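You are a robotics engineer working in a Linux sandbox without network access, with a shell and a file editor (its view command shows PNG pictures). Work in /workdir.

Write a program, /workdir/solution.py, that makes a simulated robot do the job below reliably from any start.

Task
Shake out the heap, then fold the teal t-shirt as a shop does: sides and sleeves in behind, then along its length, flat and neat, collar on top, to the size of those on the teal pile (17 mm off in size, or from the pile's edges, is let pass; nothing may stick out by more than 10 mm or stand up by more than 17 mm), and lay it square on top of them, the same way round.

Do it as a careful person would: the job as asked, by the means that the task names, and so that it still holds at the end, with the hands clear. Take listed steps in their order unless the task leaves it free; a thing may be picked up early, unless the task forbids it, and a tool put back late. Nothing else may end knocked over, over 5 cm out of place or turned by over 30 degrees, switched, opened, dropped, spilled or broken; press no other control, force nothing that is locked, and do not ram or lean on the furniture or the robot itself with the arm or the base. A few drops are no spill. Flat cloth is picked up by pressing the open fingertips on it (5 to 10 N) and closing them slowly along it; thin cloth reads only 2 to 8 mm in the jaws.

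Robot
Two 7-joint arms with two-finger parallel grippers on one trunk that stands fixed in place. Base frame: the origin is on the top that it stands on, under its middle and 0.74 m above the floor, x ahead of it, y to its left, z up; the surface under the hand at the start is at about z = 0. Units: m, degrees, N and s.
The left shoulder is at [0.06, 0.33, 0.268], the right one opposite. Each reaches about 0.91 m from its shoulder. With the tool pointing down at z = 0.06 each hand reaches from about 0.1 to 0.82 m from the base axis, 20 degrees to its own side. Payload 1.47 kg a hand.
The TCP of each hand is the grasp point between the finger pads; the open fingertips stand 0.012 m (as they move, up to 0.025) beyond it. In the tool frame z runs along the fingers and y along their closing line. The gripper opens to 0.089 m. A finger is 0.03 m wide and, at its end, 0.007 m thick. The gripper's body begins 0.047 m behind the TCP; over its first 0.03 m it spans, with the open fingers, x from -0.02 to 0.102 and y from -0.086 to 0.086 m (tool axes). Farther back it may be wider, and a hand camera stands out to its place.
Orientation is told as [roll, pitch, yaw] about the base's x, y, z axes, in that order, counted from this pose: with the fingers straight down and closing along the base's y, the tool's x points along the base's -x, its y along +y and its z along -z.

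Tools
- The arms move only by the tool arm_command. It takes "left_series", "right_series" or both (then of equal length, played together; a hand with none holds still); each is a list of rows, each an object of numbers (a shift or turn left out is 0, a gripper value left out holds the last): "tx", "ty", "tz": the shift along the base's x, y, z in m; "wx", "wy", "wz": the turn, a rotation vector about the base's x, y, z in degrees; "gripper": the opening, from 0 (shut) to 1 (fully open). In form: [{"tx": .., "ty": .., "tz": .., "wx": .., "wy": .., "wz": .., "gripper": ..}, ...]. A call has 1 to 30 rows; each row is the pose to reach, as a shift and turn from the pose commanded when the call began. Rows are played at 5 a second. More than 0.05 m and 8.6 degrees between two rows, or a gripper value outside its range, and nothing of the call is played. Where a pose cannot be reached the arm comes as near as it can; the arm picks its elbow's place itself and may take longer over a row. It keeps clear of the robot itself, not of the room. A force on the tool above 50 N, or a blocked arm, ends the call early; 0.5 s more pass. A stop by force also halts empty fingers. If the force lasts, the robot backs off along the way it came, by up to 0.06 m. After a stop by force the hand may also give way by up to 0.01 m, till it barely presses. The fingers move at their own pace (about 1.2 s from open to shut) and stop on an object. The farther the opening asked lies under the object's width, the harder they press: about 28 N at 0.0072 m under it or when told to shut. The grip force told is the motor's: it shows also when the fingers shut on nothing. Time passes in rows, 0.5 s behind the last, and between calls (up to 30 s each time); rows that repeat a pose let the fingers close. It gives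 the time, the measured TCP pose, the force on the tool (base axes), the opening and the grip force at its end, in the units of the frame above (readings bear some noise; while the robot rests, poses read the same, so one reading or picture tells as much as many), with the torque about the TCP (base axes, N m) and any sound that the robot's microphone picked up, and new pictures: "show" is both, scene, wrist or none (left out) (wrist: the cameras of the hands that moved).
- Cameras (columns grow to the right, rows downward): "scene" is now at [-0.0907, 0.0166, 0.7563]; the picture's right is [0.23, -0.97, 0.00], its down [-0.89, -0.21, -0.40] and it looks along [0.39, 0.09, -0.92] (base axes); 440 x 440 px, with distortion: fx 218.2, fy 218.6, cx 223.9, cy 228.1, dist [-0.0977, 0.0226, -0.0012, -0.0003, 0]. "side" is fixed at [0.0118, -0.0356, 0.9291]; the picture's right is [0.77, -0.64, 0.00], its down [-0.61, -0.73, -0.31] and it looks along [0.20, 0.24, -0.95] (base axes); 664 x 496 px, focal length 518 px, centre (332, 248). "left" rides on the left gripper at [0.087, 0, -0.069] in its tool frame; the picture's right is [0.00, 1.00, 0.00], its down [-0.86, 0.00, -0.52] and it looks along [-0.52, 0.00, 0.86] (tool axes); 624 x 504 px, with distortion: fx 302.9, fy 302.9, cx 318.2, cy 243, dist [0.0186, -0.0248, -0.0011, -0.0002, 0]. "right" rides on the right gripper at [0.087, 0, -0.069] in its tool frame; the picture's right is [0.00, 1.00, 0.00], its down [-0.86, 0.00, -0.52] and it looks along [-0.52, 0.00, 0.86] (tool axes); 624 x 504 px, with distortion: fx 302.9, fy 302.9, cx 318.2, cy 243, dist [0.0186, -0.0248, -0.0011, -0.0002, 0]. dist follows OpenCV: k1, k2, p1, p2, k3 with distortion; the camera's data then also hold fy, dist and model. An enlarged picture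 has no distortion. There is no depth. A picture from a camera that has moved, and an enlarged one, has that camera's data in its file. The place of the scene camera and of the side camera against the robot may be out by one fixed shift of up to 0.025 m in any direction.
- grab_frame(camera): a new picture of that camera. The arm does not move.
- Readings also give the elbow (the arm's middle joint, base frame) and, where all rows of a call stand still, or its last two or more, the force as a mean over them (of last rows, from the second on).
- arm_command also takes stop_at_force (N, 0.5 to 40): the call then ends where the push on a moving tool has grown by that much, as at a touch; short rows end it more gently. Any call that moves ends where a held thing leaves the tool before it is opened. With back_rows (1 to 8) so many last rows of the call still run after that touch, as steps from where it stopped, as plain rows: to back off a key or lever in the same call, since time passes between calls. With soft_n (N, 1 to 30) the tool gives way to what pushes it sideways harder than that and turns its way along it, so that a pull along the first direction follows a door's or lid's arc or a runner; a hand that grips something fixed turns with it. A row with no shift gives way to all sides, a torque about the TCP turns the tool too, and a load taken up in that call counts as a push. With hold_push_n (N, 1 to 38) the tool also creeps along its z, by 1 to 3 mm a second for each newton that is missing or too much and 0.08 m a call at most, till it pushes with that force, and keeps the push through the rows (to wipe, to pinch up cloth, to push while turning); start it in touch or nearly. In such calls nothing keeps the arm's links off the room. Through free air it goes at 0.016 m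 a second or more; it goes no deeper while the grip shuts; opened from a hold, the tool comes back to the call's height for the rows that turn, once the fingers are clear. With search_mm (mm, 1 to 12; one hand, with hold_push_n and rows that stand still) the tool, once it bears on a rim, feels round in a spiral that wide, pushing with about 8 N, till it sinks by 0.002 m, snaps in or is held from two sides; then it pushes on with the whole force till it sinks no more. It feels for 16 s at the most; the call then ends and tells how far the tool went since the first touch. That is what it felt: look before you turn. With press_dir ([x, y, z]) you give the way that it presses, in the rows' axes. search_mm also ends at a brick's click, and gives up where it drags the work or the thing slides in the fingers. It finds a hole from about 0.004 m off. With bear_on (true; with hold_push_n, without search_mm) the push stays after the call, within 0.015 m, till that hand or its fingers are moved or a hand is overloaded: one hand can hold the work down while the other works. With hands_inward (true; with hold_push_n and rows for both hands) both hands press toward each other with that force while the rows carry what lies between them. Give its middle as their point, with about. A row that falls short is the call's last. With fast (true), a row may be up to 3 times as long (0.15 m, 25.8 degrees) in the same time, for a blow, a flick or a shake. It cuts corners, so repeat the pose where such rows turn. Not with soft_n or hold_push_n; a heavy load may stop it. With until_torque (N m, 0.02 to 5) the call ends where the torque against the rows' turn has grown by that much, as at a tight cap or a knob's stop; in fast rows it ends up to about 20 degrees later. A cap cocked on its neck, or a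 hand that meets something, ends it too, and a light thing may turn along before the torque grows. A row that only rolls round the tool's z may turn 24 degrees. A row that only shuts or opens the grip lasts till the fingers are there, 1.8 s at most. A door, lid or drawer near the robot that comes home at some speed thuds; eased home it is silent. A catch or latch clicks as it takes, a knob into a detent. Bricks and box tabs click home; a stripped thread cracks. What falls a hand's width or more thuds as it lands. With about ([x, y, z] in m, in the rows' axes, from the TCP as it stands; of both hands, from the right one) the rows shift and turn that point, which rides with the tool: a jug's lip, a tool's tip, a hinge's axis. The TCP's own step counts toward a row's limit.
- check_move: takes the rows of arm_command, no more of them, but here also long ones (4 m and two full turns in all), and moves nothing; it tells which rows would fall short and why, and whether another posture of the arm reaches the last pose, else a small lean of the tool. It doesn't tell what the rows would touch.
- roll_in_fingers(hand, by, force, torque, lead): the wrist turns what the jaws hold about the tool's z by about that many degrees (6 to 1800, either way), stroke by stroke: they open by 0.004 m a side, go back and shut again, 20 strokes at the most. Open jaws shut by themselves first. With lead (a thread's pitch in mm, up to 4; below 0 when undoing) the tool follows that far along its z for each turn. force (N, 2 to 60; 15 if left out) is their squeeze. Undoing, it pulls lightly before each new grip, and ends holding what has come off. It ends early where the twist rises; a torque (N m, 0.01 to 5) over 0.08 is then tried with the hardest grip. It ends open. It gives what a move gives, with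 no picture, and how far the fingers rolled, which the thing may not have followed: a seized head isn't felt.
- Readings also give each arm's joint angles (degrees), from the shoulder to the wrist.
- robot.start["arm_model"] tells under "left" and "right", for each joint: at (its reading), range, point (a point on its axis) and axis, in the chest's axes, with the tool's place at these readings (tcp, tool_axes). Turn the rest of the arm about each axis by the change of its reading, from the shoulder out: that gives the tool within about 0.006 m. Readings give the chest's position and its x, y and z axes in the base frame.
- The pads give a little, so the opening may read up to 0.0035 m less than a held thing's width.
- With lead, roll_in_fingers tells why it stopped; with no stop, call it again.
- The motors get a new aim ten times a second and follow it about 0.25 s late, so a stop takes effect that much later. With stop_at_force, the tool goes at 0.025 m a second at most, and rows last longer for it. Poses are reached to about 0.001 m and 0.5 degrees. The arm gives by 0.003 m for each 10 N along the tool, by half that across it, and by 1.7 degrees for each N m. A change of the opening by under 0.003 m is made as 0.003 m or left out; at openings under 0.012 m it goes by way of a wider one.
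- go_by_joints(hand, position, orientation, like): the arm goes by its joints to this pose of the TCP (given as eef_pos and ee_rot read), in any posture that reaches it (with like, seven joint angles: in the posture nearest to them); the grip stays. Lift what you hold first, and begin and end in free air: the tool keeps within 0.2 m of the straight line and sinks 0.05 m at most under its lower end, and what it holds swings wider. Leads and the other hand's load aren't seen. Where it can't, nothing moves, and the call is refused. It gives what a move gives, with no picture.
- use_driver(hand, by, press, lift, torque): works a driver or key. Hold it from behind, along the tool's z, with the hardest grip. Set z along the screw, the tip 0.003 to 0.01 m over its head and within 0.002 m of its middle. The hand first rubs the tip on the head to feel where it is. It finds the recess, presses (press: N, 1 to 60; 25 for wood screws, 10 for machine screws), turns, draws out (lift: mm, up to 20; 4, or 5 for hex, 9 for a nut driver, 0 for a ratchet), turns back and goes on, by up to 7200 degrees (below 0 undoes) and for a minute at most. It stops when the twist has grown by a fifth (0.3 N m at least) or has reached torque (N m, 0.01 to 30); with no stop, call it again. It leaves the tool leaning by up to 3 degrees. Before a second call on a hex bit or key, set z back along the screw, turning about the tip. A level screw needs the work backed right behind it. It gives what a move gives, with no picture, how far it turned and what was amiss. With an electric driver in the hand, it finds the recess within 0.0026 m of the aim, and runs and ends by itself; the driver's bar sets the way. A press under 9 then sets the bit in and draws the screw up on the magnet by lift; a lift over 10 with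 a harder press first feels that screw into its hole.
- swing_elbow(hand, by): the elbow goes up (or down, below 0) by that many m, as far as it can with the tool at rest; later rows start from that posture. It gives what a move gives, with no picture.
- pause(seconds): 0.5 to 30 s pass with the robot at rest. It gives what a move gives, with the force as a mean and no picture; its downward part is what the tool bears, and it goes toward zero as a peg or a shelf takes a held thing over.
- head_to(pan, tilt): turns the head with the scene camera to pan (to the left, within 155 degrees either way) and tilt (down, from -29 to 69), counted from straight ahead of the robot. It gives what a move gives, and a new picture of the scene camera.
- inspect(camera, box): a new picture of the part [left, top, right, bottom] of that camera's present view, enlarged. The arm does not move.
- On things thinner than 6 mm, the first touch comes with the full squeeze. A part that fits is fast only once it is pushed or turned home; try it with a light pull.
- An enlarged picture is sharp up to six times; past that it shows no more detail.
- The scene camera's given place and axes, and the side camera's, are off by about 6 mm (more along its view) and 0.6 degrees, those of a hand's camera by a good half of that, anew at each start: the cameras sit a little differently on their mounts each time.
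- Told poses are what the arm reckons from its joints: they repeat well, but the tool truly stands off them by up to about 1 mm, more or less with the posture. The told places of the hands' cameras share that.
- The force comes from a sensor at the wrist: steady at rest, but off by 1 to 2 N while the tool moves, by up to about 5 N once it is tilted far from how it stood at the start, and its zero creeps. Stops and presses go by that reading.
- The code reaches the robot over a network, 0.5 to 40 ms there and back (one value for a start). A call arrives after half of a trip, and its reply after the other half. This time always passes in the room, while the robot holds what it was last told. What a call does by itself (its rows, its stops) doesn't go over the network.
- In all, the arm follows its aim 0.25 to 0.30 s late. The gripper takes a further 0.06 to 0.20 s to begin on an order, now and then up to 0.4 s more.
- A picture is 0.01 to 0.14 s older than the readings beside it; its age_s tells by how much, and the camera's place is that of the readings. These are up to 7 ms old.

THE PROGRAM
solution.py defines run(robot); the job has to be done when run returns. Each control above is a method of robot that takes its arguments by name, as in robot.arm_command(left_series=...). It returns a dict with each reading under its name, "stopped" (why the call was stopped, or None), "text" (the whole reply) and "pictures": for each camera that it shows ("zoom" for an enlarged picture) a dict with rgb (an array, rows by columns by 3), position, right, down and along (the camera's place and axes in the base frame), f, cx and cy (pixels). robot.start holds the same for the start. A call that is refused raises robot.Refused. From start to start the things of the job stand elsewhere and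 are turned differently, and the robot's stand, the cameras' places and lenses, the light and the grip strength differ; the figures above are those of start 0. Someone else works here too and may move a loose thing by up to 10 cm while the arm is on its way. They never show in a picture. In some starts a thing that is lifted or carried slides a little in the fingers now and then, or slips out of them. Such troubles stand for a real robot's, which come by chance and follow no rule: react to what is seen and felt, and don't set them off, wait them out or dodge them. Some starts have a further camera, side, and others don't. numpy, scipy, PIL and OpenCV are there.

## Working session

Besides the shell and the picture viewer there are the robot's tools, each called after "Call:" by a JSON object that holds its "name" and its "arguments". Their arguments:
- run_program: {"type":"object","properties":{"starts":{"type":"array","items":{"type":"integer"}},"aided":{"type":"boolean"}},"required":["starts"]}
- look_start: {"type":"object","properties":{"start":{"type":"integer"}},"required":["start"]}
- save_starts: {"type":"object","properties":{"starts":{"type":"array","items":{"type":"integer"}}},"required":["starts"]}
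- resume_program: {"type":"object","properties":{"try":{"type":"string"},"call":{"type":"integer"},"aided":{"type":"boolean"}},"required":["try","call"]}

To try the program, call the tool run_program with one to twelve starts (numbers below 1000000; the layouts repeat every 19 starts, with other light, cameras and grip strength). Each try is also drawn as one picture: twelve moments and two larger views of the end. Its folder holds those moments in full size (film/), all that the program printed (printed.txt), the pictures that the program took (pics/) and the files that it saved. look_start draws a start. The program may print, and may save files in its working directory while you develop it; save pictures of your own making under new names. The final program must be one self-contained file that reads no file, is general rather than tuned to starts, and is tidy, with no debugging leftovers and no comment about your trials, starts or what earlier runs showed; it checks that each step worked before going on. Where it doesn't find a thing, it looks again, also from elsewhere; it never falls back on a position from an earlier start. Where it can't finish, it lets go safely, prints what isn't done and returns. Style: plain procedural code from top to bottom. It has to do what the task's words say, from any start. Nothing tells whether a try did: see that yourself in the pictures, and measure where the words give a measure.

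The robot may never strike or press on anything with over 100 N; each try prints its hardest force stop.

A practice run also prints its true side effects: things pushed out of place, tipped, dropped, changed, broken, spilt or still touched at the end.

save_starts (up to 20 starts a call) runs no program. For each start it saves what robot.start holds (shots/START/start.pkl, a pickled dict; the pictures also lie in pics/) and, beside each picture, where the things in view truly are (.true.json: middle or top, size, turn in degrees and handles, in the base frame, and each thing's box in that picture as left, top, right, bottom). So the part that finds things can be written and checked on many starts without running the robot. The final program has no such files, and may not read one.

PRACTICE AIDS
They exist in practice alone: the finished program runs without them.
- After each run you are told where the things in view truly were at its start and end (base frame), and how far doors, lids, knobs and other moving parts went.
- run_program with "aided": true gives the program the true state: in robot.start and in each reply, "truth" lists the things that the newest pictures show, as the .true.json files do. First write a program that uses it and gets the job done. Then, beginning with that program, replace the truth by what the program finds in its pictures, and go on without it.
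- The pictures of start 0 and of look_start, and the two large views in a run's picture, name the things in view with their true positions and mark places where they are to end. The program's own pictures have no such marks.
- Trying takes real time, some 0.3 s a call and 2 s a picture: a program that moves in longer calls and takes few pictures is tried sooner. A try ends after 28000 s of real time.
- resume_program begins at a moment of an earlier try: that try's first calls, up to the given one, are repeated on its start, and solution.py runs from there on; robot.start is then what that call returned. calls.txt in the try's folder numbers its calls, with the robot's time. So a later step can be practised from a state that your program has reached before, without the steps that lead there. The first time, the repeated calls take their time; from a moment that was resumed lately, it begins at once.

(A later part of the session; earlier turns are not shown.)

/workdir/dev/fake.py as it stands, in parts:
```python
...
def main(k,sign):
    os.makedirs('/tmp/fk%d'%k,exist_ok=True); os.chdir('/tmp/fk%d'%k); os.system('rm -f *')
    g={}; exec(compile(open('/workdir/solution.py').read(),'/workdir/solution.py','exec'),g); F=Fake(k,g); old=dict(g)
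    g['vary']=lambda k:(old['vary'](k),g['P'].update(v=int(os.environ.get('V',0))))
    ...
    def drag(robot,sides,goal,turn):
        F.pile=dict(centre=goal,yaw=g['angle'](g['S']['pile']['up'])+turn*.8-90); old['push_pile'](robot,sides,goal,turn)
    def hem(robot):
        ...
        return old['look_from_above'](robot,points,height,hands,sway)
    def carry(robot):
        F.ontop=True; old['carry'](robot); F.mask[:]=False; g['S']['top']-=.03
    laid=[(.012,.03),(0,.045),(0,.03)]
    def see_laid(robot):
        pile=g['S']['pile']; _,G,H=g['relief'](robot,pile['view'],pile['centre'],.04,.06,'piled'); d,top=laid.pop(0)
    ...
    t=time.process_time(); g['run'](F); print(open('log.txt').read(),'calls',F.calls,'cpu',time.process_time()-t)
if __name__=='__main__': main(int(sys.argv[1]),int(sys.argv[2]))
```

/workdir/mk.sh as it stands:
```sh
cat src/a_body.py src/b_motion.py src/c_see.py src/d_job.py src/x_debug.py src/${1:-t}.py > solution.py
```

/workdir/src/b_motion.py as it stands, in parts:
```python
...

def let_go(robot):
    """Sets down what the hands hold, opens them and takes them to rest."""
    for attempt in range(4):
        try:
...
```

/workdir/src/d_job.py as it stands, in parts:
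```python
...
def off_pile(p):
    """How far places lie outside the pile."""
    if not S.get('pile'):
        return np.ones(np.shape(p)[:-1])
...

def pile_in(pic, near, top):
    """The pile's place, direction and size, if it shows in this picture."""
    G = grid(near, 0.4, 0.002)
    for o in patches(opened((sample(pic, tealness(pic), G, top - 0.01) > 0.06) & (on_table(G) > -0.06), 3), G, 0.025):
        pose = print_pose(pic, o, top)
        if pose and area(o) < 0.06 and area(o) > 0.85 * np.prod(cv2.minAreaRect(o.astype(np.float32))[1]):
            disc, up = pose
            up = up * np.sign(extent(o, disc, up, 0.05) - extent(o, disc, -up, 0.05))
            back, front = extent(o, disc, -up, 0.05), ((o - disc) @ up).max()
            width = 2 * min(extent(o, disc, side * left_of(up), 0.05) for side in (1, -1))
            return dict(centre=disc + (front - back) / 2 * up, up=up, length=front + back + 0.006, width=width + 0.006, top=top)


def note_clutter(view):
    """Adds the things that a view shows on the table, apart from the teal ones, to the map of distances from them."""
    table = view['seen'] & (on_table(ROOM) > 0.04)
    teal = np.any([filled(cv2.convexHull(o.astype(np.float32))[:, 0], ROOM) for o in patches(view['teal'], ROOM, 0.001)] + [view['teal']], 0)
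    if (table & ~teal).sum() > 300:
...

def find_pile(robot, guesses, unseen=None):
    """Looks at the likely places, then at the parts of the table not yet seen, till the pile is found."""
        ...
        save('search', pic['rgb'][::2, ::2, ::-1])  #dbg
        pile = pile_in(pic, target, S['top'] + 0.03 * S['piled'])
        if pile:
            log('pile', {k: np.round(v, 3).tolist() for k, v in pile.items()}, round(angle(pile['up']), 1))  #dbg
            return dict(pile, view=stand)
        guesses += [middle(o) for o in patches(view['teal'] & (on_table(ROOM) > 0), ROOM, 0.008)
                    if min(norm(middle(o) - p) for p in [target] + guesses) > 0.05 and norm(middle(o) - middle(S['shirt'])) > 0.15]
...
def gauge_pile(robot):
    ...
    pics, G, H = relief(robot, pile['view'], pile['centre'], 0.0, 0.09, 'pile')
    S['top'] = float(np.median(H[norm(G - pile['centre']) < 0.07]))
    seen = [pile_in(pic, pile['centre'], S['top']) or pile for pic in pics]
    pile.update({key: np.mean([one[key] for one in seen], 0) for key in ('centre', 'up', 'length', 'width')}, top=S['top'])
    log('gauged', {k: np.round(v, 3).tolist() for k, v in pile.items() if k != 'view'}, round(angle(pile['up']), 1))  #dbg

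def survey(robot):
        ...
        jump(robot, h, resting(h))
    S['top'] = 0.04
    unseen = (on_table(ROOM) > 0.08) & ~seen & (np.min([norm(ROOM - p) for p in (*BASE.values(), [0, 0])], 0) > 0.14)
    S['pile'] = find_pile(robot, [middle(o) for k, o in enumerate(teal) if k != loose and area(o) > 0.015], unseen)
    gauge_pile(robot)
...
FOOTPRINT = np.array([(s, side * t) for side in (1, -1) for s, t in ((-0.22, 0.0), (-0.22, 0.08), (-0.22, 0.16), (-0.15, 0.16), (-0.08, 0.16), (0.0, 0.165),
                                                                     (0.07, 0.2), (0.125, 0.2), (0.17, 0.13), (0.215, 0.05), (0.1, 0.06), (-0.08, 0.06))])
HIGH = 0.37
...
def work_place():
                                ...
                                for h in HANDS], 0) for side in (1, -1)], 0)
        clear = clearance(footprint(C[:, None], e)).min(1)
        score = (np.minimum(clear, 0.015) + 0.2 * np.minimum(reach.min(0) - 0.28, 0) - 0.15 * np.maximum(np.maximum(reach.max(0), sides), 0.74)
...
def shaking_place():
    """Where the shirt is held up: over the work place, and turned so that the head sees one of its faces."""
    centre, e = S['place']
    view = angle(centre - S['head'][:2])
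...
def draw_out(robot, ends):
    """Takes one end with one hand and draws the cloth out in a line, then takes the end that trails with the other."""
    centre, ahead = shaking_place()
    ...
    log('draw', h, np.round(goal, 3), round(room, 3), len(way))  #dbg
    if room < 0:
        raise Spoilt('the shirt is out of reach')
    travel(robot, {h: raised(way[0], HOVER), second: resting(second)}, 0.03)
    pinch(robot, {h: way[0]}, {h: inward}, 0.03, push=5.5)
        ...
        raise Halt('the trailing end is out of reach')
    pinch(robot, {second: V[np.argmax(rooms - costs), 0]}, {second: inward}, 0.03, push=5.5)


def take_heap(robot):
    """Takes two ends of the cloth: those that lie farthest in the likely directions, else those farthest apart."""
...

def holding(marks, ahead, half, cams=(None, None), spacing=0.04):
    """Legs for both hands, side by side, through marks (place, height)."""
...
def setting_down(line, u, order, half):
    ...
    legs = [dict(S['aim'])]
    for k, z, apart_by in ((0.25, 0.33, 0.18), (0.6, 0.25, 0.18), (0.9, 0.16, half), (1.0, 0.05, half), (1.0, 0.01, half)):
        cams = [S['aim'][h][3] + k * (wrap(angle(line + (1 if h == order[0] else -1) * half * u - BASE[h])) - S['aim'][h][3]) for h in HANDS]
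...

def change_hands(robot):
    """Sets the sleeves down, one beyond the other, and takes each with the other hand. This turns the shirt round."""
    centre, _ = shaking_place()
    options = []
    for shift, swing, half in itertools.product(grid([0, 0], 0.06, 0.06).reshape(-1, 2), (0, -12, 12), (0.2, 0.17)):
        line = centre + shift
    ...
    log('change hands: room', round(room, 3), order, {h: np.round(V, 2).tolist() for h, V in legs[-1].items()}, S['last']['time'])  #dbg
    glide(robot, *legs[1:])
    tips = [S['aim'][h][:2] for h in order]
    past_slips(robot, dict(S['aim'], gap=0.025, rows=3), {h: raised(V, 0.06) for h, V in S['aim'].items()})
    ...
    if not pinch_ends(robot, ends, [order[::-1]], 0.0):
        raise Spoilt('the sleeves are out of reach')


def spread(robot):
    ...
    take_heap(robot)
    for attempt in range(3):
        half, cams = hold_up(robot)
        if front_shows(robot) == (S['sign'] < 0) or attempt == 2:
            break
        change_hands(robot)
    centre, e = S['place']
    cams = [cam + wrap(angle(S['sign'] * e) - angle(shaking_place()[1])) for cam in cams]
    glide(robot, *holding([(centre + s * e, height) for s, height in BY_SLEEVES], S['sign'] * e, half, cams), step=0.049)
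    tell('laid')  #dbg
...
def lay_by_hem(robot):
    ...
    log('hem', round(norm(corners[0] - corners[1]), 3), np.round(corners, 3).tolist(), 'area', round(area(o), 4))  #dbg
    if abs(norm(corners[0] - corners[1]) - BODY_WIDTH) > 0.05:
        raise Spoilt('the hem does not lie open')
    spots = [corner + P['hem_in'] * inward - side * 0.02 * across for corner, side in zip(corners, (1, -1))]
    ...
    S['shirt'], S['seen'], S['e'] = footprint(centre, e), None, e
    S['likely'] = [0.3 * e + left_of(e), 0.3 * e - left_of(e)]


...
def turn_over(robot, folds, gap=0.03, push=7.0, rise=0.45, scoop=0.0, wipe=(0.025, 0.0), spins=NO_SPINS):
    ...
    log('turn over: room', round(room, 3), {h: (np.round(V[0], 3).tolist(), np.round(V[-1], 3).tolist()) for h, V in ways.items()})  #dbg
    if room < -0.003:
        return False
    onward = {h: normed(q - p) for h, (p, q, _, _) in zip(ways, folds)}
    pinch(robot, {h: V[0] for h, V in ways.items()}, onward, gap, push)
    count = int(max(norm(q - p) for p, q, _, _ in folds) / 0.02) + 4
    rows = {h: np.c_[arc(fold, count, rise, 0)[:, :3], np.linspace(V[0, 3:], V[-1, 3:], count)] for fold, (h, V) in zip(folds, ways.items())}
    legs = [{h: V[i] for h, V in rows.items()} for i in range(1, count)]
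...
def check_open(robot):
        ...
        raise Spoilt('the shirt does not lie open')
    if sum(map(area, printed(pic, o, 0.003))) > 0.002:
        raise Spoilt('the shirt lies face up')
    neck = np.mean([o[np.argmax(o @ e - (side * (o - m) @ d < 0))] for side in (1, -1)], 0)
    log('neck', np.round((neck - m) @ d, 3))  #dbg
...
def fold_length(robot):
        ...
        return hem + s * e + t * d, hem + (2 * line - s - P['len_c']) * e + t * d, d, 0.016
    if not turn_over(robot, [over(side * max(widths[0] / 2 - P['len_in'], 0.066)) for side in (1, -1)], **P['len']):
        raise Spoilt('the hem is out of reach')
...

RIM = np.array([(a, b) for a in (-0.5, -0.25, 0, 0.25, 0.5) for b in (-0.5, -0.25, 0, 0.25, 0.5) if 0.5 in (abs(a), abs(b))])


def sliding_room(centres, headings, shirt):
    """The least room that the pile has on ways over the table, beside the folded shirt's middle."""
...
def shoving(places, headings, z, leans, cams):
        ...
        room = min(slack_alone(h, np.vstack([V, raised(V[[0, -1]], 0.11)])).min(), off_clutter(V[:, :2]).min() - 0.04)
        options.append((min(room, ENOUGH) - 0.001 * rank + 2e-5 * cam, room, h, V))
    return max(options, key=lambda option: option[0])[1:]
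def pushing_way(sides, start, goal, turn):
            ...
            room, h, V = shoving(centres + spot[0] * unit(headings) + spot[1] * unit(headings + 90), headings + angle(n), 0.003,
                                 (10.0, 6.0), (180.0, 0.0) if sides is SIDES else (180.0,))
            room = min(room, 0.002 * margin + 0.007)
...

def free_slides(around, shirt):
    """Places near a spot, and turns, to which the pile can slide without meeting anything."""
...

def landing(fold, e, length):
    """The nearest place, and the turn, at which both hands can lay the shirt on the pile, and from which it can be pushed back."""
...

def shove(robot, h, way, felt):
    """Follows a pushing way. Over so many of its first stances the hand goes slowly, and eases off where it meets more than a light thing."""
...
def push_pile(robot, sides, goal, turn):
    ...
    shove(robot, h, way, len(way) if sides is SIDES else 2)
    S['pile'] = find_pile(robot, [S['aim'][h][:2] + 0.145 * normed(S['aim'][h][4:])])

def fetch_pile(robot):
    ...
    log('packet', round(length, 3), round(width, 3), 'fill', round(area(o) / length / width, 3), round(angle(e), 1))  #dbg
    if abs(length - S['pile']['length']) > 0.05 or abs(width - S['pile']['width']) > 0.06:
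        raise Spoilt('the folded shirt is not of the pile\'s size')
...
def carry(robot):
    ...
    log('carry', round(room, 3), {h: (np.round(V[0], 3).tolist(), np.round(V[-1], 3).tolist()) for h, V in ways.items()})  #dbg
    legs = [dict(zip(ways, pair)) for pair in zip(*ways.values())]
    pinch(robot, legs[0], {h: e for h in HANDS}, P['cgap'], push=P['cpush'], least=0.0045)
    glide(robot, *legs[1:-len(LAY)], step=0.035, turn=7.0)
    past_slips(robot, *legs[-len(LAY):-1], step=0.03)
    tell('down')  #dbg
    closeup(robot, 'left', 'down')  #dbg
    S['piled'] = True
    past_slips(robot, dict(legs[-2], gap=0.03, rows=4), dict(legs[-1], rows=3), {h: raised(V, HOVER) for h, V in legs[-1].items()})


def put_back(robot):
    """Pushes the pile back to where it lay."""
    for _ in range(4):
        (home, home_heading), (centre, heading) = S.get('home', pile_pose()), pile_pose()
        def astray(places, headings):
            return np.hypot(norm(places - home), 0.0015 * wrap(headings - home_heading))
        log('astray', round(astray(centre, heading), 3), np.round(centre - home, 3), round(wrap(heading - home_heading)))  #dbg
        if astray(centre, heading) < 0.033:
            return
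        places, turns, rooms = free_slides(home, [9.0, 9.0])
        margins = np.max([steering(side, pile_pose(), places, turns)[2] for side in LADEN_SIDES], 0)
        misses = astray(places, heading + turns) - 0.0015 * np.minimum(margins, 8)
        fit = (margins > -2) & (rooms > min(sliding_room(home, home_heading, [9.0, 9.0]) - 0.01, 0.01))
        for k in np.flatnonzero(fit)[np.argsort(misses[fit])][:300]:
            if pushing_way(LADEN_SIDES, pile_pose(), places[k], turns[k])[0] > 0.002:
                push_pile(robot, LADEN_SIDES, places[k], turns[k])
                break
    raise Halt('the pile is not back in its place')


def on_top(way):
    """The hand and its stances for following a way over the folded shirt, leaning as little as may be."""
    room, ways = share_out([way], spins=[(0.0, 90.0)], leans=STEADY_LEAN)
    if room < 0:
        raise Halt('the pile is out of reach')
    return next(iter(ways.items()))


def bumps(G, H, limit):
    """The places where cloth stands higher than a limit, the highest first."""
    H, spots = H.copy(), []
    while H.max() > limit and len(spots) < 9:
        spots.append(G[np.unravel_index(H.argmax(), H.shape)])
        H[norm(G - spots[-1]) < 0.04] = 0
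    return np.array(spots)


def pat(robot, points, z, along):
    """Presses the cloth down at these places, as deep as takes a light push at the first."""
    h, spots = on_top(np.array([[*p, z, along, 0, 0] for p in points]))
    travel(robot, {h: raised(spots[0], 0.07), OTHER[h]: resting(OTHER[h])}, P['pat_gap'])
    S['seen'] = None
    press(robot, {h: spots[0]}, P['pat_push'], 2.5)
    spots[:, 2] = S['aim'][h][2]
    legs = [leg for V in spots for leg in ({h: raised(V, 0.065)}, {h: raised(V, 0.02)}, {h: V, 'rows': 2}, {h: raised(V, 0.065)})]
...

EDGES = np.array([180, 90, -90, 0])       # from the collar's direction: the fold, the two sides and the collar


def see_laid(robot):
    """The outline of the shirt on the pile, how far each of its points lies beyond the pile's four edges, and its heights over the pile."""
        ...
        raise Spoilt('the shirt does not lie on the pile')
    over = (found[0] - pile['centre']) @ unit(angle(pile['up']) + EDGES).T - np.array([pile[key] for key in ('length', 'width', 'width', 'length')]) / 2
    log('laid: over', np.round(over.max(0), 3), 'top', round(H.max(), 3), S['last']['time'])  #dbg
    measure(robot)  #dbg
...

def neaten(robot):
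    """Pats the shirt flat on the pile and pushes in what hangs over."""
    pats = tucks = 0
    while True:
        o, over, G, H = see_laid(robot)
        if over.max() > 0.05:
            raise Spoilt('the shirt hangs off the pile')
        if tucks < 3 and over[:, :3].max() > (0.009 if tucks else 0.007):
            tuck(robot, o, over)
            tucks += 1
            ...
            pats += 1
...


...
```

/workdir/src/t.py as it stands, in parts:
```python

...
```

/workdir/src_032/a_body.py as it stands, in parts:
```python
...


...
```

```bash
cd /workdir; cp -r src src_036; cat > /tmp/ed.py <<'EOF'
import re
def sub(path, old, new, count=1):
    s=open(path).read()
    assert s.count(old)>=1, (path, old[:60])
    assert count!=1 or s.count(old)==1, ('many', old[:60])
    open(path,'w').write(s.replace(old,new))
def between(path, start, end, new):
    s=open(path).read()
    i=s.index(start); j=s.index(end,i) if end else len(s)
    open(path,'w').write(s[:i]+new+s[j:])
A,B,C,D='src/a_body.py','src/b_motion.py','src/c_see.py','src/d_job.py'
EOF
cat > /tmp/e1.py <<'EOF'
exec(open('/tmp/ed.py').read())
sub(A,'''                  0.06, 0.05, 0.05, 0.06, 0.08, 0.07, 0.07, 0.09, 0.07, 0.065])
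''','''                  0.06, 0.05, 0.05, 0.06, 0.08, 0.07, 0.07, 0.09, 0.07, 0.065])
SPACING = RADII[:, None] + RADII
SPACING[5:9, 12:] += 0.015       # the robot keeps a wrist farther from the other arm's shoulder than the balls do
SPACING = np.maximum(SPACING, SPACING.T)
''')
sub(A,"- RADII[:, None] - RADII).min((-1, -2))\n\n\nENOUGH","- SPACING).min((-1, -2))\n\n\nENOUGH")

between(D,'def pile_in(','def note_clutter','''def pile_in(pic, near, top):
    """The pile's place, direction and size, if it shows in this picture."""
    G = grid(near, 0.4, 0.002)
    found = patches(opened((sample(pic, tealness(pic), G, top - 0.005) > 0.06) & (on_table(G) > -0.06), 3), G, 0.025)
    for o in sorted(found, key=lambda o: norm(middle(o) - near)):
        pose = print_pose(pic, o, top)
        if pose and area(o) < 0.06 and area(o) > 0.85 * np.prod(cv2.minAreaRect(o.astype(np.float32))[1]):
            disc, up = pose
            up = up * np.sign(up @ S['pile']['up'] if S['pile'] else extent(o, disc, up, 0.05) - extent(o, disc, -up, 0.05))
            if S['piled']:
                up = unit(straightest(o, angle(up), 15))
            back, left, right = (extent(o, disc, u, 0.05) for u in (-up, left_of(up), -left_of(up)))
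            front = ((o - disc) @ up).max()
            return dict(centre=disc + (front - back) / 2 * up + (left - right) / 2 * left_of(up), up=up, length=front + back + 0.01, width=left + right + 0.007)


''')
sub(D,'''            return dict(pile, view=stand)
''','''            S['pile'] = dict(S['pile'] or dict(pile, top=PILE_TOP), centre=pile['centre'], up=pile['up'], view=stand)
            return
''')
sub(D,"pile = pile_in(pic, target, S['top'] + 0.03 * S['piled'])","pile = pile_in(pic, target, S['pile'].get('top', PILE_TOP) + 0.025 * S['piled'])")
sub(D,'def find_pile(','''PILE_TOP = 0.04       # till it is measured


def find_pile(''')
sub(D,'''    S['top'] = float(np.median(H[norm(G - pile['centre']) < 0.07]))
    seen = [pile_in(pic, pile['centre'], S['top']) or pile for pic in pics]
    pile.update({key: np.mean([one[key] for one in seen], 0) for key in ('centre', 'up', 'length', 'width')}, top=S['top'])
''','''    pile['top'] = float(np.median(H[norm(G - pile['centre']) < 0.07]))
    seen = [pile_in(pic, pile['centre'], pile['top']) or pile for pic in pics]
    pile.update({key: np.mean([one[key] for one in seen], 0) for key in ('centre', 'up', 'length', 'width')})
''')
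sub(D,"    S['top'] = 0.04\n","")
sub(D,"S['pile'] = find_pile(robot, [middle(o) for k","find_pile(robot, [middle(o) for k")
sub(D,"    if not S.get('pile'):","    if not S['pile']:")
sub(D,"S['pile'] = find_pile(robot, [S['aim'][h][:2]","find_pile(robot, [S['aim'][h][:2]")

# ---- taking the heap
sub(D,'''    if room < 0:
        raise Spoilt('the shirt is out of reach')
    travel(robot, {h: raised(way[0], HOVER), second''','''    if room < 0:
        return False
    travel(robot, {h: raised(way[0], HOVER), second''')
sub(D,'''    """Takes one end with one hand and draws the cloth out in a line, then takes the end that trails with the other."""''',
 '''    """Takes one end with one hand and draws the cloth out in a line, then takes the end that trails with the other. Tells whether there was room."""''')
sub(D,'''{second: inward}, 0.03, push=5.5)
''','''{second: inward}, 0.03, push=5.5)
    return True
''')
between(D,'def take_heap(','def holding(','''def sleeve_directions(o):
    """If an outline is that of the open shirt, the two directions in which its sleeves lie farthest."""
    centre = filled(o, ROOM)
    misfits = {a: np.mean([abs(depth_in(o, p)) for p in footprint(ROOM[centre].mean(0), unit(a))]) for a in range(0, 360, 10)}
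    e = unit(min(misfits, key=misfits.get))
    log('misfit', round(min(misfits.values()), 3), round(angle(e)))  #dbg
    return [0.3 * e + left_of(e), 0.3 * e - left_of(e)] if min(misfits.values()) < 0.018 else []


def take_heap(robot):
    """Takes two ends of the cloth: its sleeves if they show, else the end that lies farthest in the likely direction, or those farthest apart."""
    _, o = see_shirt(robot, 'heap')
    free = o[off_pile(o) > 0.04]
    if not len(free):
        raise Spoilt('the shirt lies too near to the pile')
    def ends_at(*tips):
        return [end_of(o, tip, middle(o)) for tip in (*tips, free[norm(free - tips[0]).argmax()])[:2]]
    tips = [free[(free @ u).argmax()] for u in sleeve_directions(o) or S['likely']] or [free[norm(free[:, None] - free).max(1).argmax()]]
    S['likely'] = []
    if not (pinch_ends(robot, ends_at(*tips)) or draw_out(robot, ends_at(*tips)) or draw_out(robot, ends_at(free[norm(free - S['place'][0]).argmin()]))):
        raise Spoilt('the shirt is out of reach')


def lay_aside(robot, h):
    """Draws what hangs from a hand out in a line over the work place, and lets go of it."""
    grip(robot, [OTHER[h]], 0.04)
    past_slips(robot, {OTHER[h]: raised(S['aim'][OTHER[h]], 0.01)})
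    travel(robot, {OTHER[h]: resting(OTHER[h])}, FULL)
    centre, ahead = shaking_place()
    options = []
    for u in unit(np.arange(0.0, 360.0, 30.0)):
        way = free_way(h, through([S['aim'][h][:3], np.r_[S['aim'][h][:2], 0.33], np.r_[centre - 0.2 * u, 0.36], np.r_[centre + 0.22 * u, 0.02]], 0.07))[1:]
        way[:, 3] += np.linspace(S['aim'][h][3] - way[0, 3], 0, len(way))
        room = room_along([{h: V, OTHER[h]: S['aim'][OTHER[h]]} for V in way])
        clear = clearance(centre + np.outer([-0.25, 0, 0.25], u)).min()
        options.append((min(room, 0.02) + 0.3 * min(clear, 0.05) - 0.008 * abs(u @ ahead) - 2e-4 * len(way), way, u))
    _, way, u = max(options, key=lambda option: option[0])
    log('lay aside', h, round(angle(u)), round(_, 3))  #dbg
    S['shirt'] = np.vstack([ring(centre + k * u, 0.1) for k in (-0.2, 0.17)])
    past_slips(robot, *[{h: V} for V in way])
    grip(robot, [h], 0.04)


''')
sub(D,'''(0.07, 0.2), (0.125, 0.2), (0.17, 0.13), (0.215, 0.05), (0.1, 0.06), (-0.08, 0.06))])''','''(0.07, 0.2), (0.125, 0.2), (0.17, 0.13), (0.215, 0.05))])''')
sub(D,'''clear = clearance(footprint(C[:, None], e)).min(1)''','''clear = np.minimum(*(clearance(C[:, None] + k * footprint(0, e)).min(1) for k in (1, 0.5)))''')
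sub(D,"((0.25, 0.33, 0.18), (0.6, 0.25, 0.18),","((0.25, 0.33, min(half, 0.18)), (0.6, 0.25, min(half, 0.18)),")
sub(D,'''def change_hands(robot):
    """Sets the sleeves down, one beyond the other, and takes each with the other hand. This turns the shirt round."""''','''def change_hands(robot, taut):
    """Turns the shirt round: sets the sleeves down, one beyond the other, and takes each with the other hand. Tells whether there was room."""''')
sub(D,"(0, -12, 12), (0.2, 0.17)):","(0, -12, 12), np.unique(np.minimum([0.2, 0.17], taut - 0.005))):")
sub(D,'''    glide(robot, *legs[1:])
    tips =''','''    if room < -0.003:
        return False
    past_slips(robot, *legs[1:])
    tips =''')
sub(D,'''        raise Spoilt('the sleeves are out of reach')
''','''        raise Spoilt('the sleeves are out of reach')
    return True
''')
between(D,'''    for attempt in range(3):
        half, cams = hold_up''',"    centre, e = S['place']",'''    half, cams = hold_up(robot)
    wrong_side = S.pop('face up', False) or half > 0.175 and front_shows(robot) != (S['sign'] < 0)
    if wrong_side and change_hands(robot, half):
        half, cams = hold_up(robot)
''')
sub(D,'''    glide(robot, *holding([(centre + s * e, height) for s, height in BY_SLEEVES]''','''    past_slips(robot, *holding([(centre + s * e, height) for s, height in BY_SLEEVES]''')
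sub(D,'''    if abs(norm(corners[0] - corners[1]) - BODY_WIDTH) > 0.05:
''','''    body = [np.mean(corners, 0) + s * inward + t * across for s in (0.03, 0.08, 0.13) for t in (-0.11, -0.05, 0.0, 0.05, 0.11)]
    if abs(norm(corners[0] - corners[1]) - BODY_WIDTH) > 0.05 or area(o) < 0.07 or min(depth_in(o, p) for p in body) < 0:
''')
sub(D,'''    S['likely'] = [0.3 * e + left_of(e), 0.3 * e - left_of(e)]
''','''    S['likely'] = [e]
''')
sub(D,'''    if sum(map(area, printed(pic, o, 0.003))) > 0.002:
''','''    if sum(map(area, printed(pic, o, 0.003))) > 0.002:
        S['face up'] = True
''')
sub(D,"for side in (1, -1)], **P['len']):","for side in (1, -1)], spins=(CORNER_SPINS[1],) * 2, **P['len']):")

# ---- pile
sub(D,"options.append((min(room, ENOUGH) - 0.001 * rank + 2e-5 * cam, room, h, V))","options.append((min(room, 0.008) + 0.1 * min(room, ENOUGH) - 0.001 * rank + 1e-5 * cam, room, h, V))")
sub(D,"(10.0, 6.0), (180.0, 0.0) if sides is SIDES else (180.0,))","(10.0, 6.0, 13.0), (180.0, 0.0) if sides is SIDES else (180.0,))")
between(D,'def landing(','def shove(','''def astray(places, headings):
    """How far the pile is from where it lay, with a turn counted as a shift."""
    home, heading = S.get('home') or pile_pose()
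    return np.hypot(norm(places - home), 0.0015 * wrap(headings - heading))


def way_back_costs(places, headings):
    """How poorly the pile could be pushed back from these places and headings to about where it lay."""
    home, heading = S.get('home') or pile_pose()
    costs = np.ones(len(places))
    for side, goal, end in itertools.product(LADEN_SIDES, [home, *ring(home, 0.022)[::2]], heading + np.array([0, 10, -10])):
        margins = steering(side, (places, headings), goal, wrap(end - headings))[2]
        cost = np.where(margins > 0, 0.3 * astray(goal, end) + 8e-4 * np.maximum(12 - margins, 0), 1.0)
        if (cost < costs).any() and all(pushing_way([side], (goal + 0.05 * unit(end + angle(side) + skew), end), goal, 0.0)[0] > 0.002 for skew in (-8, 8)):
            costs = np.minimum(costs, cost)
    return costs


def landing(fold, e, length):
    """The nearest place, and the turn, at which both hands can lay the shirt on the pile, and from which it can be pushed back."""
    start = centre, heading = pile_pose()
    places, turns, rooms = free_slides(centre, fold + length / 2 * e)
    reach = np.array([norm(places + k * length / 2 * unit(heading + turns) - base) for k in (1, -1) for base in BASE.values()])
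    fit = (rooms > 0.015) & (reach.max(0) < 0.82) & (reach.min(0) > 0.17)
    places, turns = places[fit], turns[fit]
    efforts = 0.04 * norm(places - centre) + 5e-5 * np.abs(turns) + way_back_costs(places, heading + turns)
    best = -0.5, None
    for k in np.argsort(efforts):
        if 0.02 - efforts[k] < best[0] + 0.001:
            break
        room = pushing_way(SIDES, start, places[k], turns[k])[0]
        if room > 0.002 and min(room + 0.008, 0.02) - efforts[k] > best[0]:
            room = min(room + 0.008, carrying_way(fold, e, length, places[k], unit(heading + turns[k]), True)[0], 0.02)
            if room > 0.004 and room - efforts[k] > best[0]:
                best = room - efforts[k], k
    if best[1] is None:
        raise Halt('the pile cannot be brought within reach')
    return places[best[1]], turns[best[1]]


''')
between(D,"    if abs(length - S['pile']['length']) > 0.05 or","def carry(","""    if not -0.036 < length - S['pile']['length'] < 0.008 or abs(width - S['pile']['width']) > 0.028:
        raise Spoilt('the folded shirt is not of the pile\\'s size')
    find_pile(robot, [S['pile']['centre']])
    S['packet'] = fold, e, length
    for _ in range(4):
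        if carrying_way(fold, e, length, S['pile']['centre'], S['pile']['up'])[0] > 0.004:
            return gauge_pile(robot)
        push_pile(robot, SIDES, *landing(fold, e, length))
    raise Halt('the pile does not come within reach')


""")
sub(D,'''    legs = [dict(zip(ways, pair)) for pair in zip(*ways.values())]
    pinch(robot, legs[0], {h: e for h in HANDS}, P['cgap'], push=P['cpush'], least=0.0045)
''','''    if room < -0.003:
        raise Halt('the pile is out of reach')
    legs = [dict(zip(ways, pair)) for pair in zip(*ways.values())]
    pinch(robot, legs[0], {h: e for h in HANDS}, P['cgap'], push=P['cpush'], least=0.0045)
    S['piled'] = True
''')
sub(D,'''    closeup(robot, 'left', 'down')  #dbg
    S['piled'] = True
''','')
between(D,'def put_back(','def on_top(','''def put_back(robot):
    """Pushes the pile back to where it lay, if it has been moved."""
    for _ in range(4):
        start = centre, heading = pile_pose()
        log('astray', round(astray(*start), 3), np.round(centre - S.get('home', start)[0], 3), round(wrap(heading - S.get('home', start)[1])))  #dbg
        if astray(*start) < 0.035:
            return
        places, turns, rooms = free_slides(S['home'][0], [9.0, 9.0])
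        margins = np.array([steering(side, start, places, turns)[2] for side in LADEN_SIDES])
        misses = astray(places, heading + turns)
        fit = (margins > -2) & (rooms > min(sliding_room(*S['home'], [9.0, 9.0]) - 0.01, 0.01)) & (misses < astray(*start) - 0.01)
        for i, k in np.argwhere(fit)[np.argsort((misses - 0.0015 * np.minimum(margins, 12))[fit])][:400]:
            if pushing_way([LADEN_SIDES[i]], start, places[k], turns[k])[0] > 0.002:
                push_pile(robot, [LADEN_SIDES[i]], places[k], turns[k])
                break
        else:
            break
    if astray(*pile_pose()) > 0.045:
        raise Halt('the pile is not back in its place')


''')
between(D,'def neaten(',None,'''def neaten(robot):
    """Pats the shirt flat on the pile and pushes in what hangs over; then makes sure that it lies square."""
    pats = tucks = 0
    while True:
        o, over, G, H = see_laid(robot)
        if over.max() > 0.035:
            break
        if tucks < 3 and over[:, :3].max() > (0.009 if tucks else 0.007):
            tuck(robot, o, over)
            tucks += 1
        elif pats < 3 and H.max() > (0.042 if pats else 0.038):
            pat(robot, bumps(G, H, 0.036), S['pile']['top'] + 0.02, angle(S['pile']['up']))
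            pats += 1
        else:
            break
    short = -beyond_pile(G[H > 0.008]).max(0) - RIM_UNSEEN
    log('short', np.round(short, 3))  #dbg
    if over.max() > 0.013 or short.max() > 0.02 or H.max() > 0.048:
        raise Spoilt('the shirt does not lie square and flat on the pile')


def take_off(robot):
    """Takes what lies on the pile back to the work place."""
    pile = S['pile']
    _, G, H = relief(robot, pile['view'], pile['centre'], pile['top'], pile['top'] + 0.1, 'piled')
    cloth = (blur(H - pile['top'], 5) > 0.012) & (off_pile(G) < -0.015)
    if cloth.sum() > 1500:
        spot = G[np.unravel_index(blur(cloth, 20).argmax(), cloth.shape)]
        h, way = on_top(np.array([[*spot, pile['top'] + 0.018, angle(pile['up']), 0, 0]]))
        pinch(robot, {h: way[0]}, {h: normed(pile['centre'] - spot)}, 0.04, push=6.0)
        lay_aside(robot, h)
    S['piled'] = False
    find_pile(robot, [pile['centre']])


def make_room(robot):
    """Undoes what an earlier attempt has done to the pile, and chooses the work place."""
    if S['piled']:
        take_off(robot)
    put_back(robot)
    S['place'] = work_place()


def holds(h):
    return opening(h) > 0.001 and S['last'][h + '_grasp_force'] > 10


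def let_go(robot):
    """Sets down what the hands hold, opens them and takes them to rest. Tells whether the shirt had been lifted."""
    take_reading(S['last'], HANDS)
    aloft = [h for h in HANDS if holds(h) and S['aim'][h][2] > 0.12]
    for attempt in range(5):
        try:
            if aloft and attempt == 0:
                lay_aside(robot, aloft[0])
            if aloft and attempt == 1:
                past_slips(robot, {h: raised(S['aim'][h], 0.1 - S['aim'][h][2]) for h in aloft})
            grip(robot, HANDS, 0.04)
            past_slips(robot, {h: raised(V, np.clip(0.12 - V[2], 0.004, 0.07)) for h, V in S['aim'].items()})
            travel(robot, {h: resting(h) for h in HANDS}, FULL)
            break
        except (Halt, robot.Refused):
            take_reading(S['last'], HANDS)
    S['seen'] = None
    return bool(aloft)


STEPS = (survey, make_room, spread, lay_by_hem, check_open, fold_first_side, fold_second_side, fold_length, fetch_pile, carry, neaten, put_back)
SETBACKS = 16


def work(robot):
    S.clear()
    S.update(aim={}, model=robot.start['arm_model'], chest=robot.start['chest position'], edges=[], seen=None, drift=dict.fromkeys(HANDS, 0.0),
             fit=dict.fromkeys(HANDS, 0.0), mount={}, likely=[], pile={}, piled=False)
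    take_reading(robot.start, HANDS)
    k = setbacks = 0
    while k < len(STEPS) and setbacks < P.get('tries', SETBACKS):
        try:
            log('==', STEPS[k].__name__, S['last']['time'])  #dbg
            trouble(robot, STEPS[k], setbacks)  #dbg
            STEPS[k](robot)
            k += 1
        except (Halt, Spoilt, robot.Refused) as why:
            log('!!', type(why).__name__, str(why)[:80])  #dbg
            setbacks += 1
            if let_go(robot) or isinstance(why, Spoilt):
                k = min(k, STEPS.index(make_room))
            elif STEPS[k] is carry:
                k += 1 if S['piled'] else -1
    travel(robot, {h: resting(h) for h in HANDS}, FULL)
    measure(robot, True)  #dbg
''')
sub(D,'''def see_laid(robot):''','''RIM_UNSEEN = 0.012       # heights are not told this near to the cloth's outline


def beyond_pile(points):
    """How far places lie beyond each of the pile's four edges."""
    pile = S['pile']
    return (points - pile['centre']) @ unit(angle(pile['up']) + EDGES).T - np.array([pile[key] for key in ('length', 'width', 'width', 'length')]) / 2


def see_laid(robot):''')
sub(D,"the fold, the two sides and the collar\n\n\nRIM","the fold, the two sides and the collar\nRIM")
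sub(D,'''    over = (found[0] - pile['centre']) @ unit(angle(pile['up']) + EDGES).T - np.array([pile[key] for key in ('length', 'width', 'width', 'length')]) / 2
''','''    over = beyond_pile(found[0])
''')
between(B,'\n\ndef let_go(',None,'')
sub('src/t.py',"tries=4, ","")
sub('src/t.py',"shorter=0.014","shorter=0.011")
sub('src/t.py',"bite=0.028","bite=0.025")
open('src/t.py','a').write('''def trouble(robot, step, setbacks):
    pass
''')
EOF
python3 /tmp/e1.py && sh mk.sh && grep -n "S\['top'\]" src/[a-d]*.py dev/fake.py dev/e5.py
cat > dev/e5.py <<'EOF'
import numpy as np, pickle, sys, time
g={}; exec(open('/workdir/solution.py').read(),g); globals().update(g); g['log']=lambda *a:0
np.set_printoptions(precision=3,suppress=True)
EA=[(unit(a),o,w) for a,o,w in ((0.,.72,'back'),(180.,.08,False),(-90.,.46,'end'))]
EB=[(unit(a),o,w) for a,o,w in ((45,1.05,'end'),(135,.41,'back'),(-135,.35,False),(-45,.4,False))]
PILES={0:((.129,.545),-15),3:((.089,.508),-5),9:((.147,.539),19),10:((.14,.526),-6),11:((.098,.528),-27),12:((.135,.53),0),14:((.134,.551),-4),15:((.132,.504),6),16:((.104,.534),31),5:((.044,.517),0),6:((.094,.557),-8),13:((.097,.555),16),17:((.198,.565),2),18:((.119,.527),-28),
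 1:((.264,-.012),154),2:((.222,-.096),149),4:((.273,-.025),145),7:((.219,-.092),155),8:((.258,-.039),120)}
def setup(k):
    c,a=PILES[k]; A=c[1]>.3; S.pop('home',0)
    S['edges']=EA if A else EB; S['sign']=-1 if A else 1
    S['pile']=dict(centre=np.array(c),up=unit(float(a)),length=.229,width=.189,top=.034)
    S['clutter']=norm(ROOM-[.28,.79])-.08 if A else np.ones(ROOM.shape[:2])
    return (np.array([.41,0]),unit(180.)) if A else (np.array([.49,.272]),unit(-10.))
if __name__=='__main__':
  for k in map(int,sys.argv[1:]):
    fold,e=setup(k); t=time.time(); c,a=pile_pose()
    r0=carrying_way(fold,e,.214,c,unit(a))[0]
    if r0>0.004: print(k,'in reach %.3f'%r0); continue
    try: goal,turn=landing(fold,e,.214)
    except Halt as w: print(k,w); continue
    t=time.time()-t; r=carrying_way(fold,e,.214,goal,unit(a+turn))[0]
    f=pushing_way(SIDES,(c,a),goal,turn); S['home']=c,a; S['pile'].update(centre=goal,up=unit(a+turn)); out=[]
    def push(robot,sides,to,by):
        out.append((sides,(to-c).round(3),round(a+turn+by-a),'room %.3f margin %d'%(pushing_way(sides,pile_pose(),to,by)[0],steering(sides[0],pile_pose(),to,by)[2]),'lean %d'%norm(pushing_way(sides,pile_pose(),to,by)[2][0,4:]+1e-6)))
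        S['pile'].update(centre=to,up=unit(pile_pose()[1]+by))
    g['push_pile']=push; t2=time.time(); put_back(None)
    print(k,goal,turn,'carry %.3f'%r,'fwd %.3f'%f[0],'lean %d'%norm(f[2][0,4:]+1e-6),[round(float(steering(s,(c,a),goal,turn)[2])) for s in ((-1,0),(-1,1))],*out,'%.1fs %.1fs'%(t,time.time()-t2))
EOF
(python3 dev/e5.py 0 3 5 6 9 10 11 1 2 > /tmp/o1 &  python3 dev/e5.py 12 13 14 15 16 17 18 4 7 8 > /tmp/o2; wait); cat /tmp/o1 /tmp/o2
```

```text
0 [0.489 0.325] -10.0 carry 0.025 fwd 0.010 lean 9 [9, 1] ([(1, -1)], array([0.  , 0.02]), 20, 'room 0.005 margin 7', 'lean 13') ([(0, 1)], array([ 0.  , -0.02]), -20, 'room 0.037 margin 16', 'lean 9') 7.1s 0.9s
3 [0.489 0.188] -50.0 carry 0.012 fwd 0.004 lean 9 [11, -1] ([(1, 0)], array([0., 0.]), 0, 'room 0.012 margin 11', 'lean 13') 3.2s 0.2s
5 the pile cannot be brought within reach
6 [0.494 0.337] -20.0 carry 0.017 fwd 0.009 lean 9 [9, 1] ([(1, -1)], array([0.  , 0.02]), 20, 'room 0.004 margin 5', 'lean 13') ([(0, 1)], array([ 0.  , -0.02]), -30, 'room 0.028 margin 10', 'lean 9') 6.8s 0.8s
9 [0.447 0.299] -40.0 carry 0.021 fwd 0.011 lean 13 [-18, 6] ([(1, -1)], array([0., 0.]), 0, 'room 0.024 margin 12', 'lean 10') 1.7s 0.3s
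10 [0.44  0.326] -10.0 carry 0.019 fwd 0.012 lean 9 [-3, 12] ([(1, -1)], array([0.  , 0.02]), 10, 'room 0.003 margin 11', 'lean 13') 6.8s 0.3s
11 [0.458 0.268] 0.0 carry 0.022 fwd 0.005 lean 9 [11, -1] ([(1, 0)], array([0.04, 0.  ]), 0, 'room 0.003 margin 7', 'lean 12') ([(1, 1)], array([0., 0.]), 0, 'room 0.032 margin 12', 'lean 9') 6.3s 0.6s
1 in reach 0.025
2 in reach 0.025
12 [0.455 0.31 ] -20.0 carry 0.022 fwd 0.014 lean 10 [-5, 14] ([(1, -1)], array([0.  , 0.02]), 10, 'room 0.007 margin 11', 'lean 10') 5.3s 0.3s
13 [0.457 0.335] -30.0 carry 0.017 fwd 0.011 lean 10 [-12, 11] ([(1, -1)], array([0., 0.]), 0, 'room 0.003 margin 11', 'lean 13') 1.1s 0.3s
14 [0.434 0.331] -10.0 carry 0.016 fwd 0.015 lean 9 [-7, 14] ([(1, -1)], array([0., 0.]), 10, 'room 0.004 margin 12', 'lean 13') 3.3s 0.3s
15 [0.492 0.344] -40.0 carry 0.012 fwd 0.007 lean 10 [10, 0] ([(1, 0)], array([0.  , 0.02]), 10, 'room 0.003 margin 2', 'lean 5') 4.4s 0.4s
16 [0.484 0.294] -60.0 carry 0.024 fwd 0.008 lean 13 [-13, 7] ([(1, -1)], array([0., 0.]), 0, 'room 0.016 margin 8', 'lean 10') 4.0s 0.2s
17 [0.418 0.345] -10.0 carry 0.015 fwd 0.017 lean 10 [-22, 8] ([(1, -1)], array([0., 0.]), 0, 'room 0.030 margin 11', 'lean 10') 2.7s 0.3s
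18 [0.439 0.307] 10.0 carry 0.025 fwd 0.010 lean 9 [8, 2] ([(1, 0)], array([0.02, 0.  ]), 10, 'room 0.010 margin 1', 'lean 12') 8.1s 0.4s
4 in reach 0.025
7 in reach 0.025
8 in reach 0.024
```

```bash
cd /workdir; cat > dev/e9.py <<'EOF'
exec(open('/workdir/dev/e5.py').read().split("if __name__")[0])
for k in map(int,sys.argv[1:]):
    fold,e=setup(k); length=.214; start=centre,heading=pile_pose()
    places, turns, rooms = free_slides(centre, fold + length / 2 * e)
    reach = np.array([norm(places + k * length / 2 * unit(heading + turns) - base) for k in (1, -1) for base in BASE.values()])
    fit = (rooms > 0.015) & (reach.max(0) < 0.82) & (reach.min(0) > 0.17)
    places, turns = places[fit], turns[fit]; c=way_back_costs(places, heading + turns)
    print(k,len(places),(c<1).sum())
    n=0
    for j in np.argsort(c):
        f=pushing_way(SIDES,start,places[j],turns[j])[0]
        if f>-0.004:
            print(places[j],turns[j],'back %.4f fwd %.3f carry %.3f'%(c[j],f,carrying_way(fold,e,length,places[j],unit(heading+turns[j]),True)[0]),[round(float(steering(s,start,places[j],turns[j])[2])) for s in ((-1,0),(-1,1))]); n+=1
        if n>24: break
EOF
python3 dev/e9.py 5
```

```text
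5 121 121
[0.404 0.297] -70.0 back 0.0045 fwd 0.005 carry -0.231 [16, -14]
[0.404 0.297] -60.0 back 0.0045 fwd -0.004 carry -0.053 [19, -9]
[0.424 0.297] -70.0 back 0.0045 fwd 0.005 carry -0.232 [15, -15]
[0.444 0.297] -60.0 back 0.0045 fwd -0.004 carry -0.038 [19, -11]
[0.444 0.297] -70.0 back 0.0045 fwd 0.005 carry -0.235 [14, -16]
[0.424 0.297] -60.0 back 0.0045 fwd -0.004 carry -0.039 [20, -10]
[0.404 0.317] -70.0 back 0.0045 fwd 0.007 carry -0.251 [14, -16]
[0.384 0.317] -70.0 back 0.0045 fwd 0.008 carry -0.250 [15, -15]
[0.384 0.317] -60.0 back 0.0045 fwd -0.001 carry -0.067 [20, -10]
[0.404 0.317] -60.0 back 0.0045 fwd -0.001 carry -0.056 [19, -11]
[0.364 0.317] -60.0 back 0.0045 fwd -0.001 carry -0.233 [18, -8]
[0.344 0.317] -70.0 back 0.0045 fwd 0.009 carry -0.249 [19, -11]
[0.364 0.317] -70.0 back 0.0045 fwd 0.008 carry -0.249 [17, -13]
[0.324 0.317] -70.0 back 0.0045 fwd 0.009 carry -0.255 [18, -9]
[0.304 0.317] -70.0 back 0.0045 fwd 0.008 carry -0.260 [16, -7]
[0.344 0.337] -60.0 back 0.0045 fwd 0.003 carry -0.242 [19, -9]
[0.364 0.337] -70.0 back 0.0045 fwd 0.011 carry -0.269 [14, -16]
[0.364 0.337] -60.0 back 0.0045 fwd 0.002 carry -0.239 [19, -11]
[0.384 0.337] -70.0 back 0.0045 fwd 0.010 carry -0.270 [13, -17]
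[0.384 0.337] -60.0 back 0.0045 fwd 0.003 carry -0.231 [18, -12]
[0.324 0.337] -70.0 back 0.0045 fwd 0.007 carry -0.270 [18, -12]
[0.344 0.337] -70.0 back 0.0045 fwd 0.012 carry -0.269 [16, -14]
[0.284 0.337] -70.0 back 0.0045 fwd 0.012 carry -0.273 [15, -8]
[0.304 0.337] -70.0 back 0.0045 fwd 0.007 carry -0.271 [18, -10]
[0.324 0.337] -60.0 back 0.0045 fwd 0.002 carry -0.248 [17, -7]
```

```bash
cd /workdir; cat > /tmp/e1.py <<'EOF'
exec(open('/tmp/ed.py').read())
between(D,'def free_slides(','def astray(','''def free_slides(places, turns, shirt, least):
    """Those of some places, with some turns, to which the pile can slide without meeting anything, and its room there."""
    places = places[(on_table(places) > 0.1) & (np.min([norm(places - base) for base in BASE.values()], 0) < 0.6)]
    places, turns = np.repeat(places, len(turns), 0), np.tile(turns, len(places))
    rooms = sliding_room(*slide(*pile_pose(), places, turns, 7), shirt)
    free = rooms.min(1) > np.minimum(np.minimum(rooms[:, 0], rooms[:, -1]) - 0.003, least)
    return places[free], turns[free], rooms[free, -1]


''')
between(D,'def landing(','def shove(','''def landing(fold, e, length):
    """The nearest place, and the turn, at which both hands can lay the shirt on the pile, and from which it can be pushed back.
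    Where no single push leads to such a place, one in the open."""
    start = centre, heading = pile_pose()
    places, turns, rooms = free_slides(grid(centre, 0.5, 0.02), np.arange(-60.0, 61.0, 10.0), fold + length / 2 * e, 0.008)
    reach = np.array([norm(places + k * length / 2 * unit(heading + turns) - base) for k in (1, -1) for base in BASE.values()])
    fit = np.flatnonzero((rooms > 0.015) & (reach.max(0) < 0.82) & (reach.min(0) > 0.17))
    efforts = 0.04 * norm(places[fit] - centre) + 5e-5 * np.abs(turns[fit]) + way_back_costs(places[fit], heading + turns[fit])
    best = -0.5, None
    for effort, k in sorted(zip(efforts, fit)):
        if 0.02 - effort < best[0] + 0.001:
            break
        room = min(pushing_way(SIDES, start, places[k], turns[k])[0] + 0.008, 0.02)
        if room > 0.01 and room - effort > best[0]:
            room = min(room, carrying_way(fold, e, length, places[k], unit(heading + turns[k]), True)[0])
            if room > 0.004 and room - effort > best[0]:
                best = room - effort, k
    if best[1] is not None:
        return places[best[1]], turns[best[1]]
    for k in np.argsort(reach.max(0) + 0.003 * np.abs(turns) - np.minimum(rooms, 0.06)):
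        if norm(places[k] - centre) > 0.05 and pushing_way(SIDES, start, places[k], turns[k])[0] > 0.002:
            return places[k], turns[k]
    raise Halt('the pile cannot be brought within reach')


''')
sub(D,'''        places, turns, rooms = free_slides(S['home'][0], [9.0, 9.0])
''','''        home, home_heading = S['home']
        places, turns, rooms = free_slides(grid(home, 0.2, 0.01), wrap(home_heading - heading) + np.arange(-40.0, 41.0, 8.0), NOWHERE, 0.012)
''')
sub(D,"sliding_room(*S['home'], [9.0, 9.0])","sliding_room(home, home_heading, NOWHERE)")
sub(D,"[np.argsort((misses - 0.0015 * np.minimum(margins, 12))[fit])][:400]","[np.argsort((misses + 0.02 * (misses > 0.027) - 0.002 * np.minimum(margins, 11))[fit])][:500]")
sub(D,"def sliding_room(","def sliding_room(")
sub(D,"for b in (-0.5, -0.25, 0, 0.25, 0.5) if 0.5 in (abs(a), abs(b))])\n","for b in (-0.5, -0.25, 0, 0.25, 0.5) if 0.5 in (abs(a), abs(b))])\nNOWHERE = np.array([9.0, 9.0])\n")
EOF
python3 /tmp/e1.py && sh mk.sh; (python3 dev/e5.py 0 3 5 6 9 10 11 > /tmp/o1 &  python3 dev/e5.py 12 13 14 15 16 17 18 > /tmp/o2; wait); cat /tmp/o1 /tmp/o2
```

```text
0 [0.489 0.325] -10.0 carry 0.025 fwd 0.010 lean 9 [9, 1] ([(1, -1)], array([0.01, 0.02]), 16, 'room 0.003 margin 6', 'lean 13') 6.9s 1.4s
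3 [0.489 0.328] -20.0 carry 0.025 fwd 0.005 lean 9 [11, -1] ([(1, -1)], array([0.02, 0.02]), 24, 'room 0.004 margin 5', 'lean 13') ([(1, 0)], array([-0.01,  0.01]), -36, 'room 0.011 margin 9', 'lean 12') 4.9s 1.8s
5 [0.484 0.317] -30.0 carry 0.019 fwd 0.006 lean 10 [11, -1] ([(1, 0)], array([0.  , 0.03]), 8, 'room 0.002 margin 3', 'lean 5') 4.5s 0.7s
6 [0.494 0.337] -20.0 carry 0.017 fwd 0.009 lean 9 [9, 1] ([(1, -1)], array([0.02, 0.01]), 16, 'room 0.003 margin 5', 'lean 13') 6.4s 1.6s
9 [0.447 0.299] -40.0 carry 0.021 fwd 0.011 lean 13 [-18, 6] ([(1, -1)], array([0., 0.]), 0, 'room 0.024 margin 12', 'lean 10') 2.1s 0.3s
10 [0.44  0.326] -10.0 carry 0.019 fwd 0.012 lean 9 [-3, 12] ([(1, -1)], array([0.01, 0.01]), 8, 'room 0.002 margin 10', 'lean 13') 6.3s 0.3s
11 [0.458 0.248] 0.0 carry 0.025 fwd 0.008 lean 9 [9, 1] ([(1, 0)], array([0.02, 0.01]), 8, 'room 0.004 margin 2', 'lean 12') 10.4s 0.5s
12 [0.415 0.35 ] -10.0 carry 0.014 fwd 0.009 lean 13 [-8, 15] ([(1, -1)], array([0.01, 0.  ]), 8, 'room 0.008 margin 12', 'lean 13') 3.7s 0.4s
13 [0.457 0.335] -30.0 carry 0.017 fwd 0.011 lean 10 [-12, 11] ([(1, -1)], array([0., 0.]), 0, 'room 0.003 margin 11', 'lean 13') 1.5s 0.3s
14 [0.434 0.331] -10.0 carry 0.016 fwd 0.015 lean 9 [-7, 14] ([(1, -1)], array([0.  , 0.01]), 8, 'room 0.004 margin 12', 'lean 13') 3.2s 0.4s
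15 [0.492 0.344] -40.0 carry 0.012 fwd 0.007 lean 10 [10, 0] ([(1, -1)], array([0.  , 0.01]), 8, 'room 0.005 margin 0', 'lean 13') 3.5s 0.5s
16 [0.484 0.294] -60.0 carry 0.024 fwd 0.008 lean 13 [-13, 7] ([(1, -1)], array([0., 0.]), 0, 'room 0.016 margin 8', 'lean 10') 3.6s 0.3s
17 [0.418 0.345] -10.0 carry 0.015 fwd 0.017 lean 10 [-22, 8] ([(1, -1)], array([0., 0.]), 0, 'room 0.030 margin 11', 'lean 10') 2.7s 0.4s
18 [0.439 0.307] 10.0 carry 0.025 fwd 0.010 lean 9 [8, 2] ([(1, 0)], array([0.01, 0.  ]), 8, 'room 0.005 margin 3', 'lean 12') 8.1s 0.4s
```

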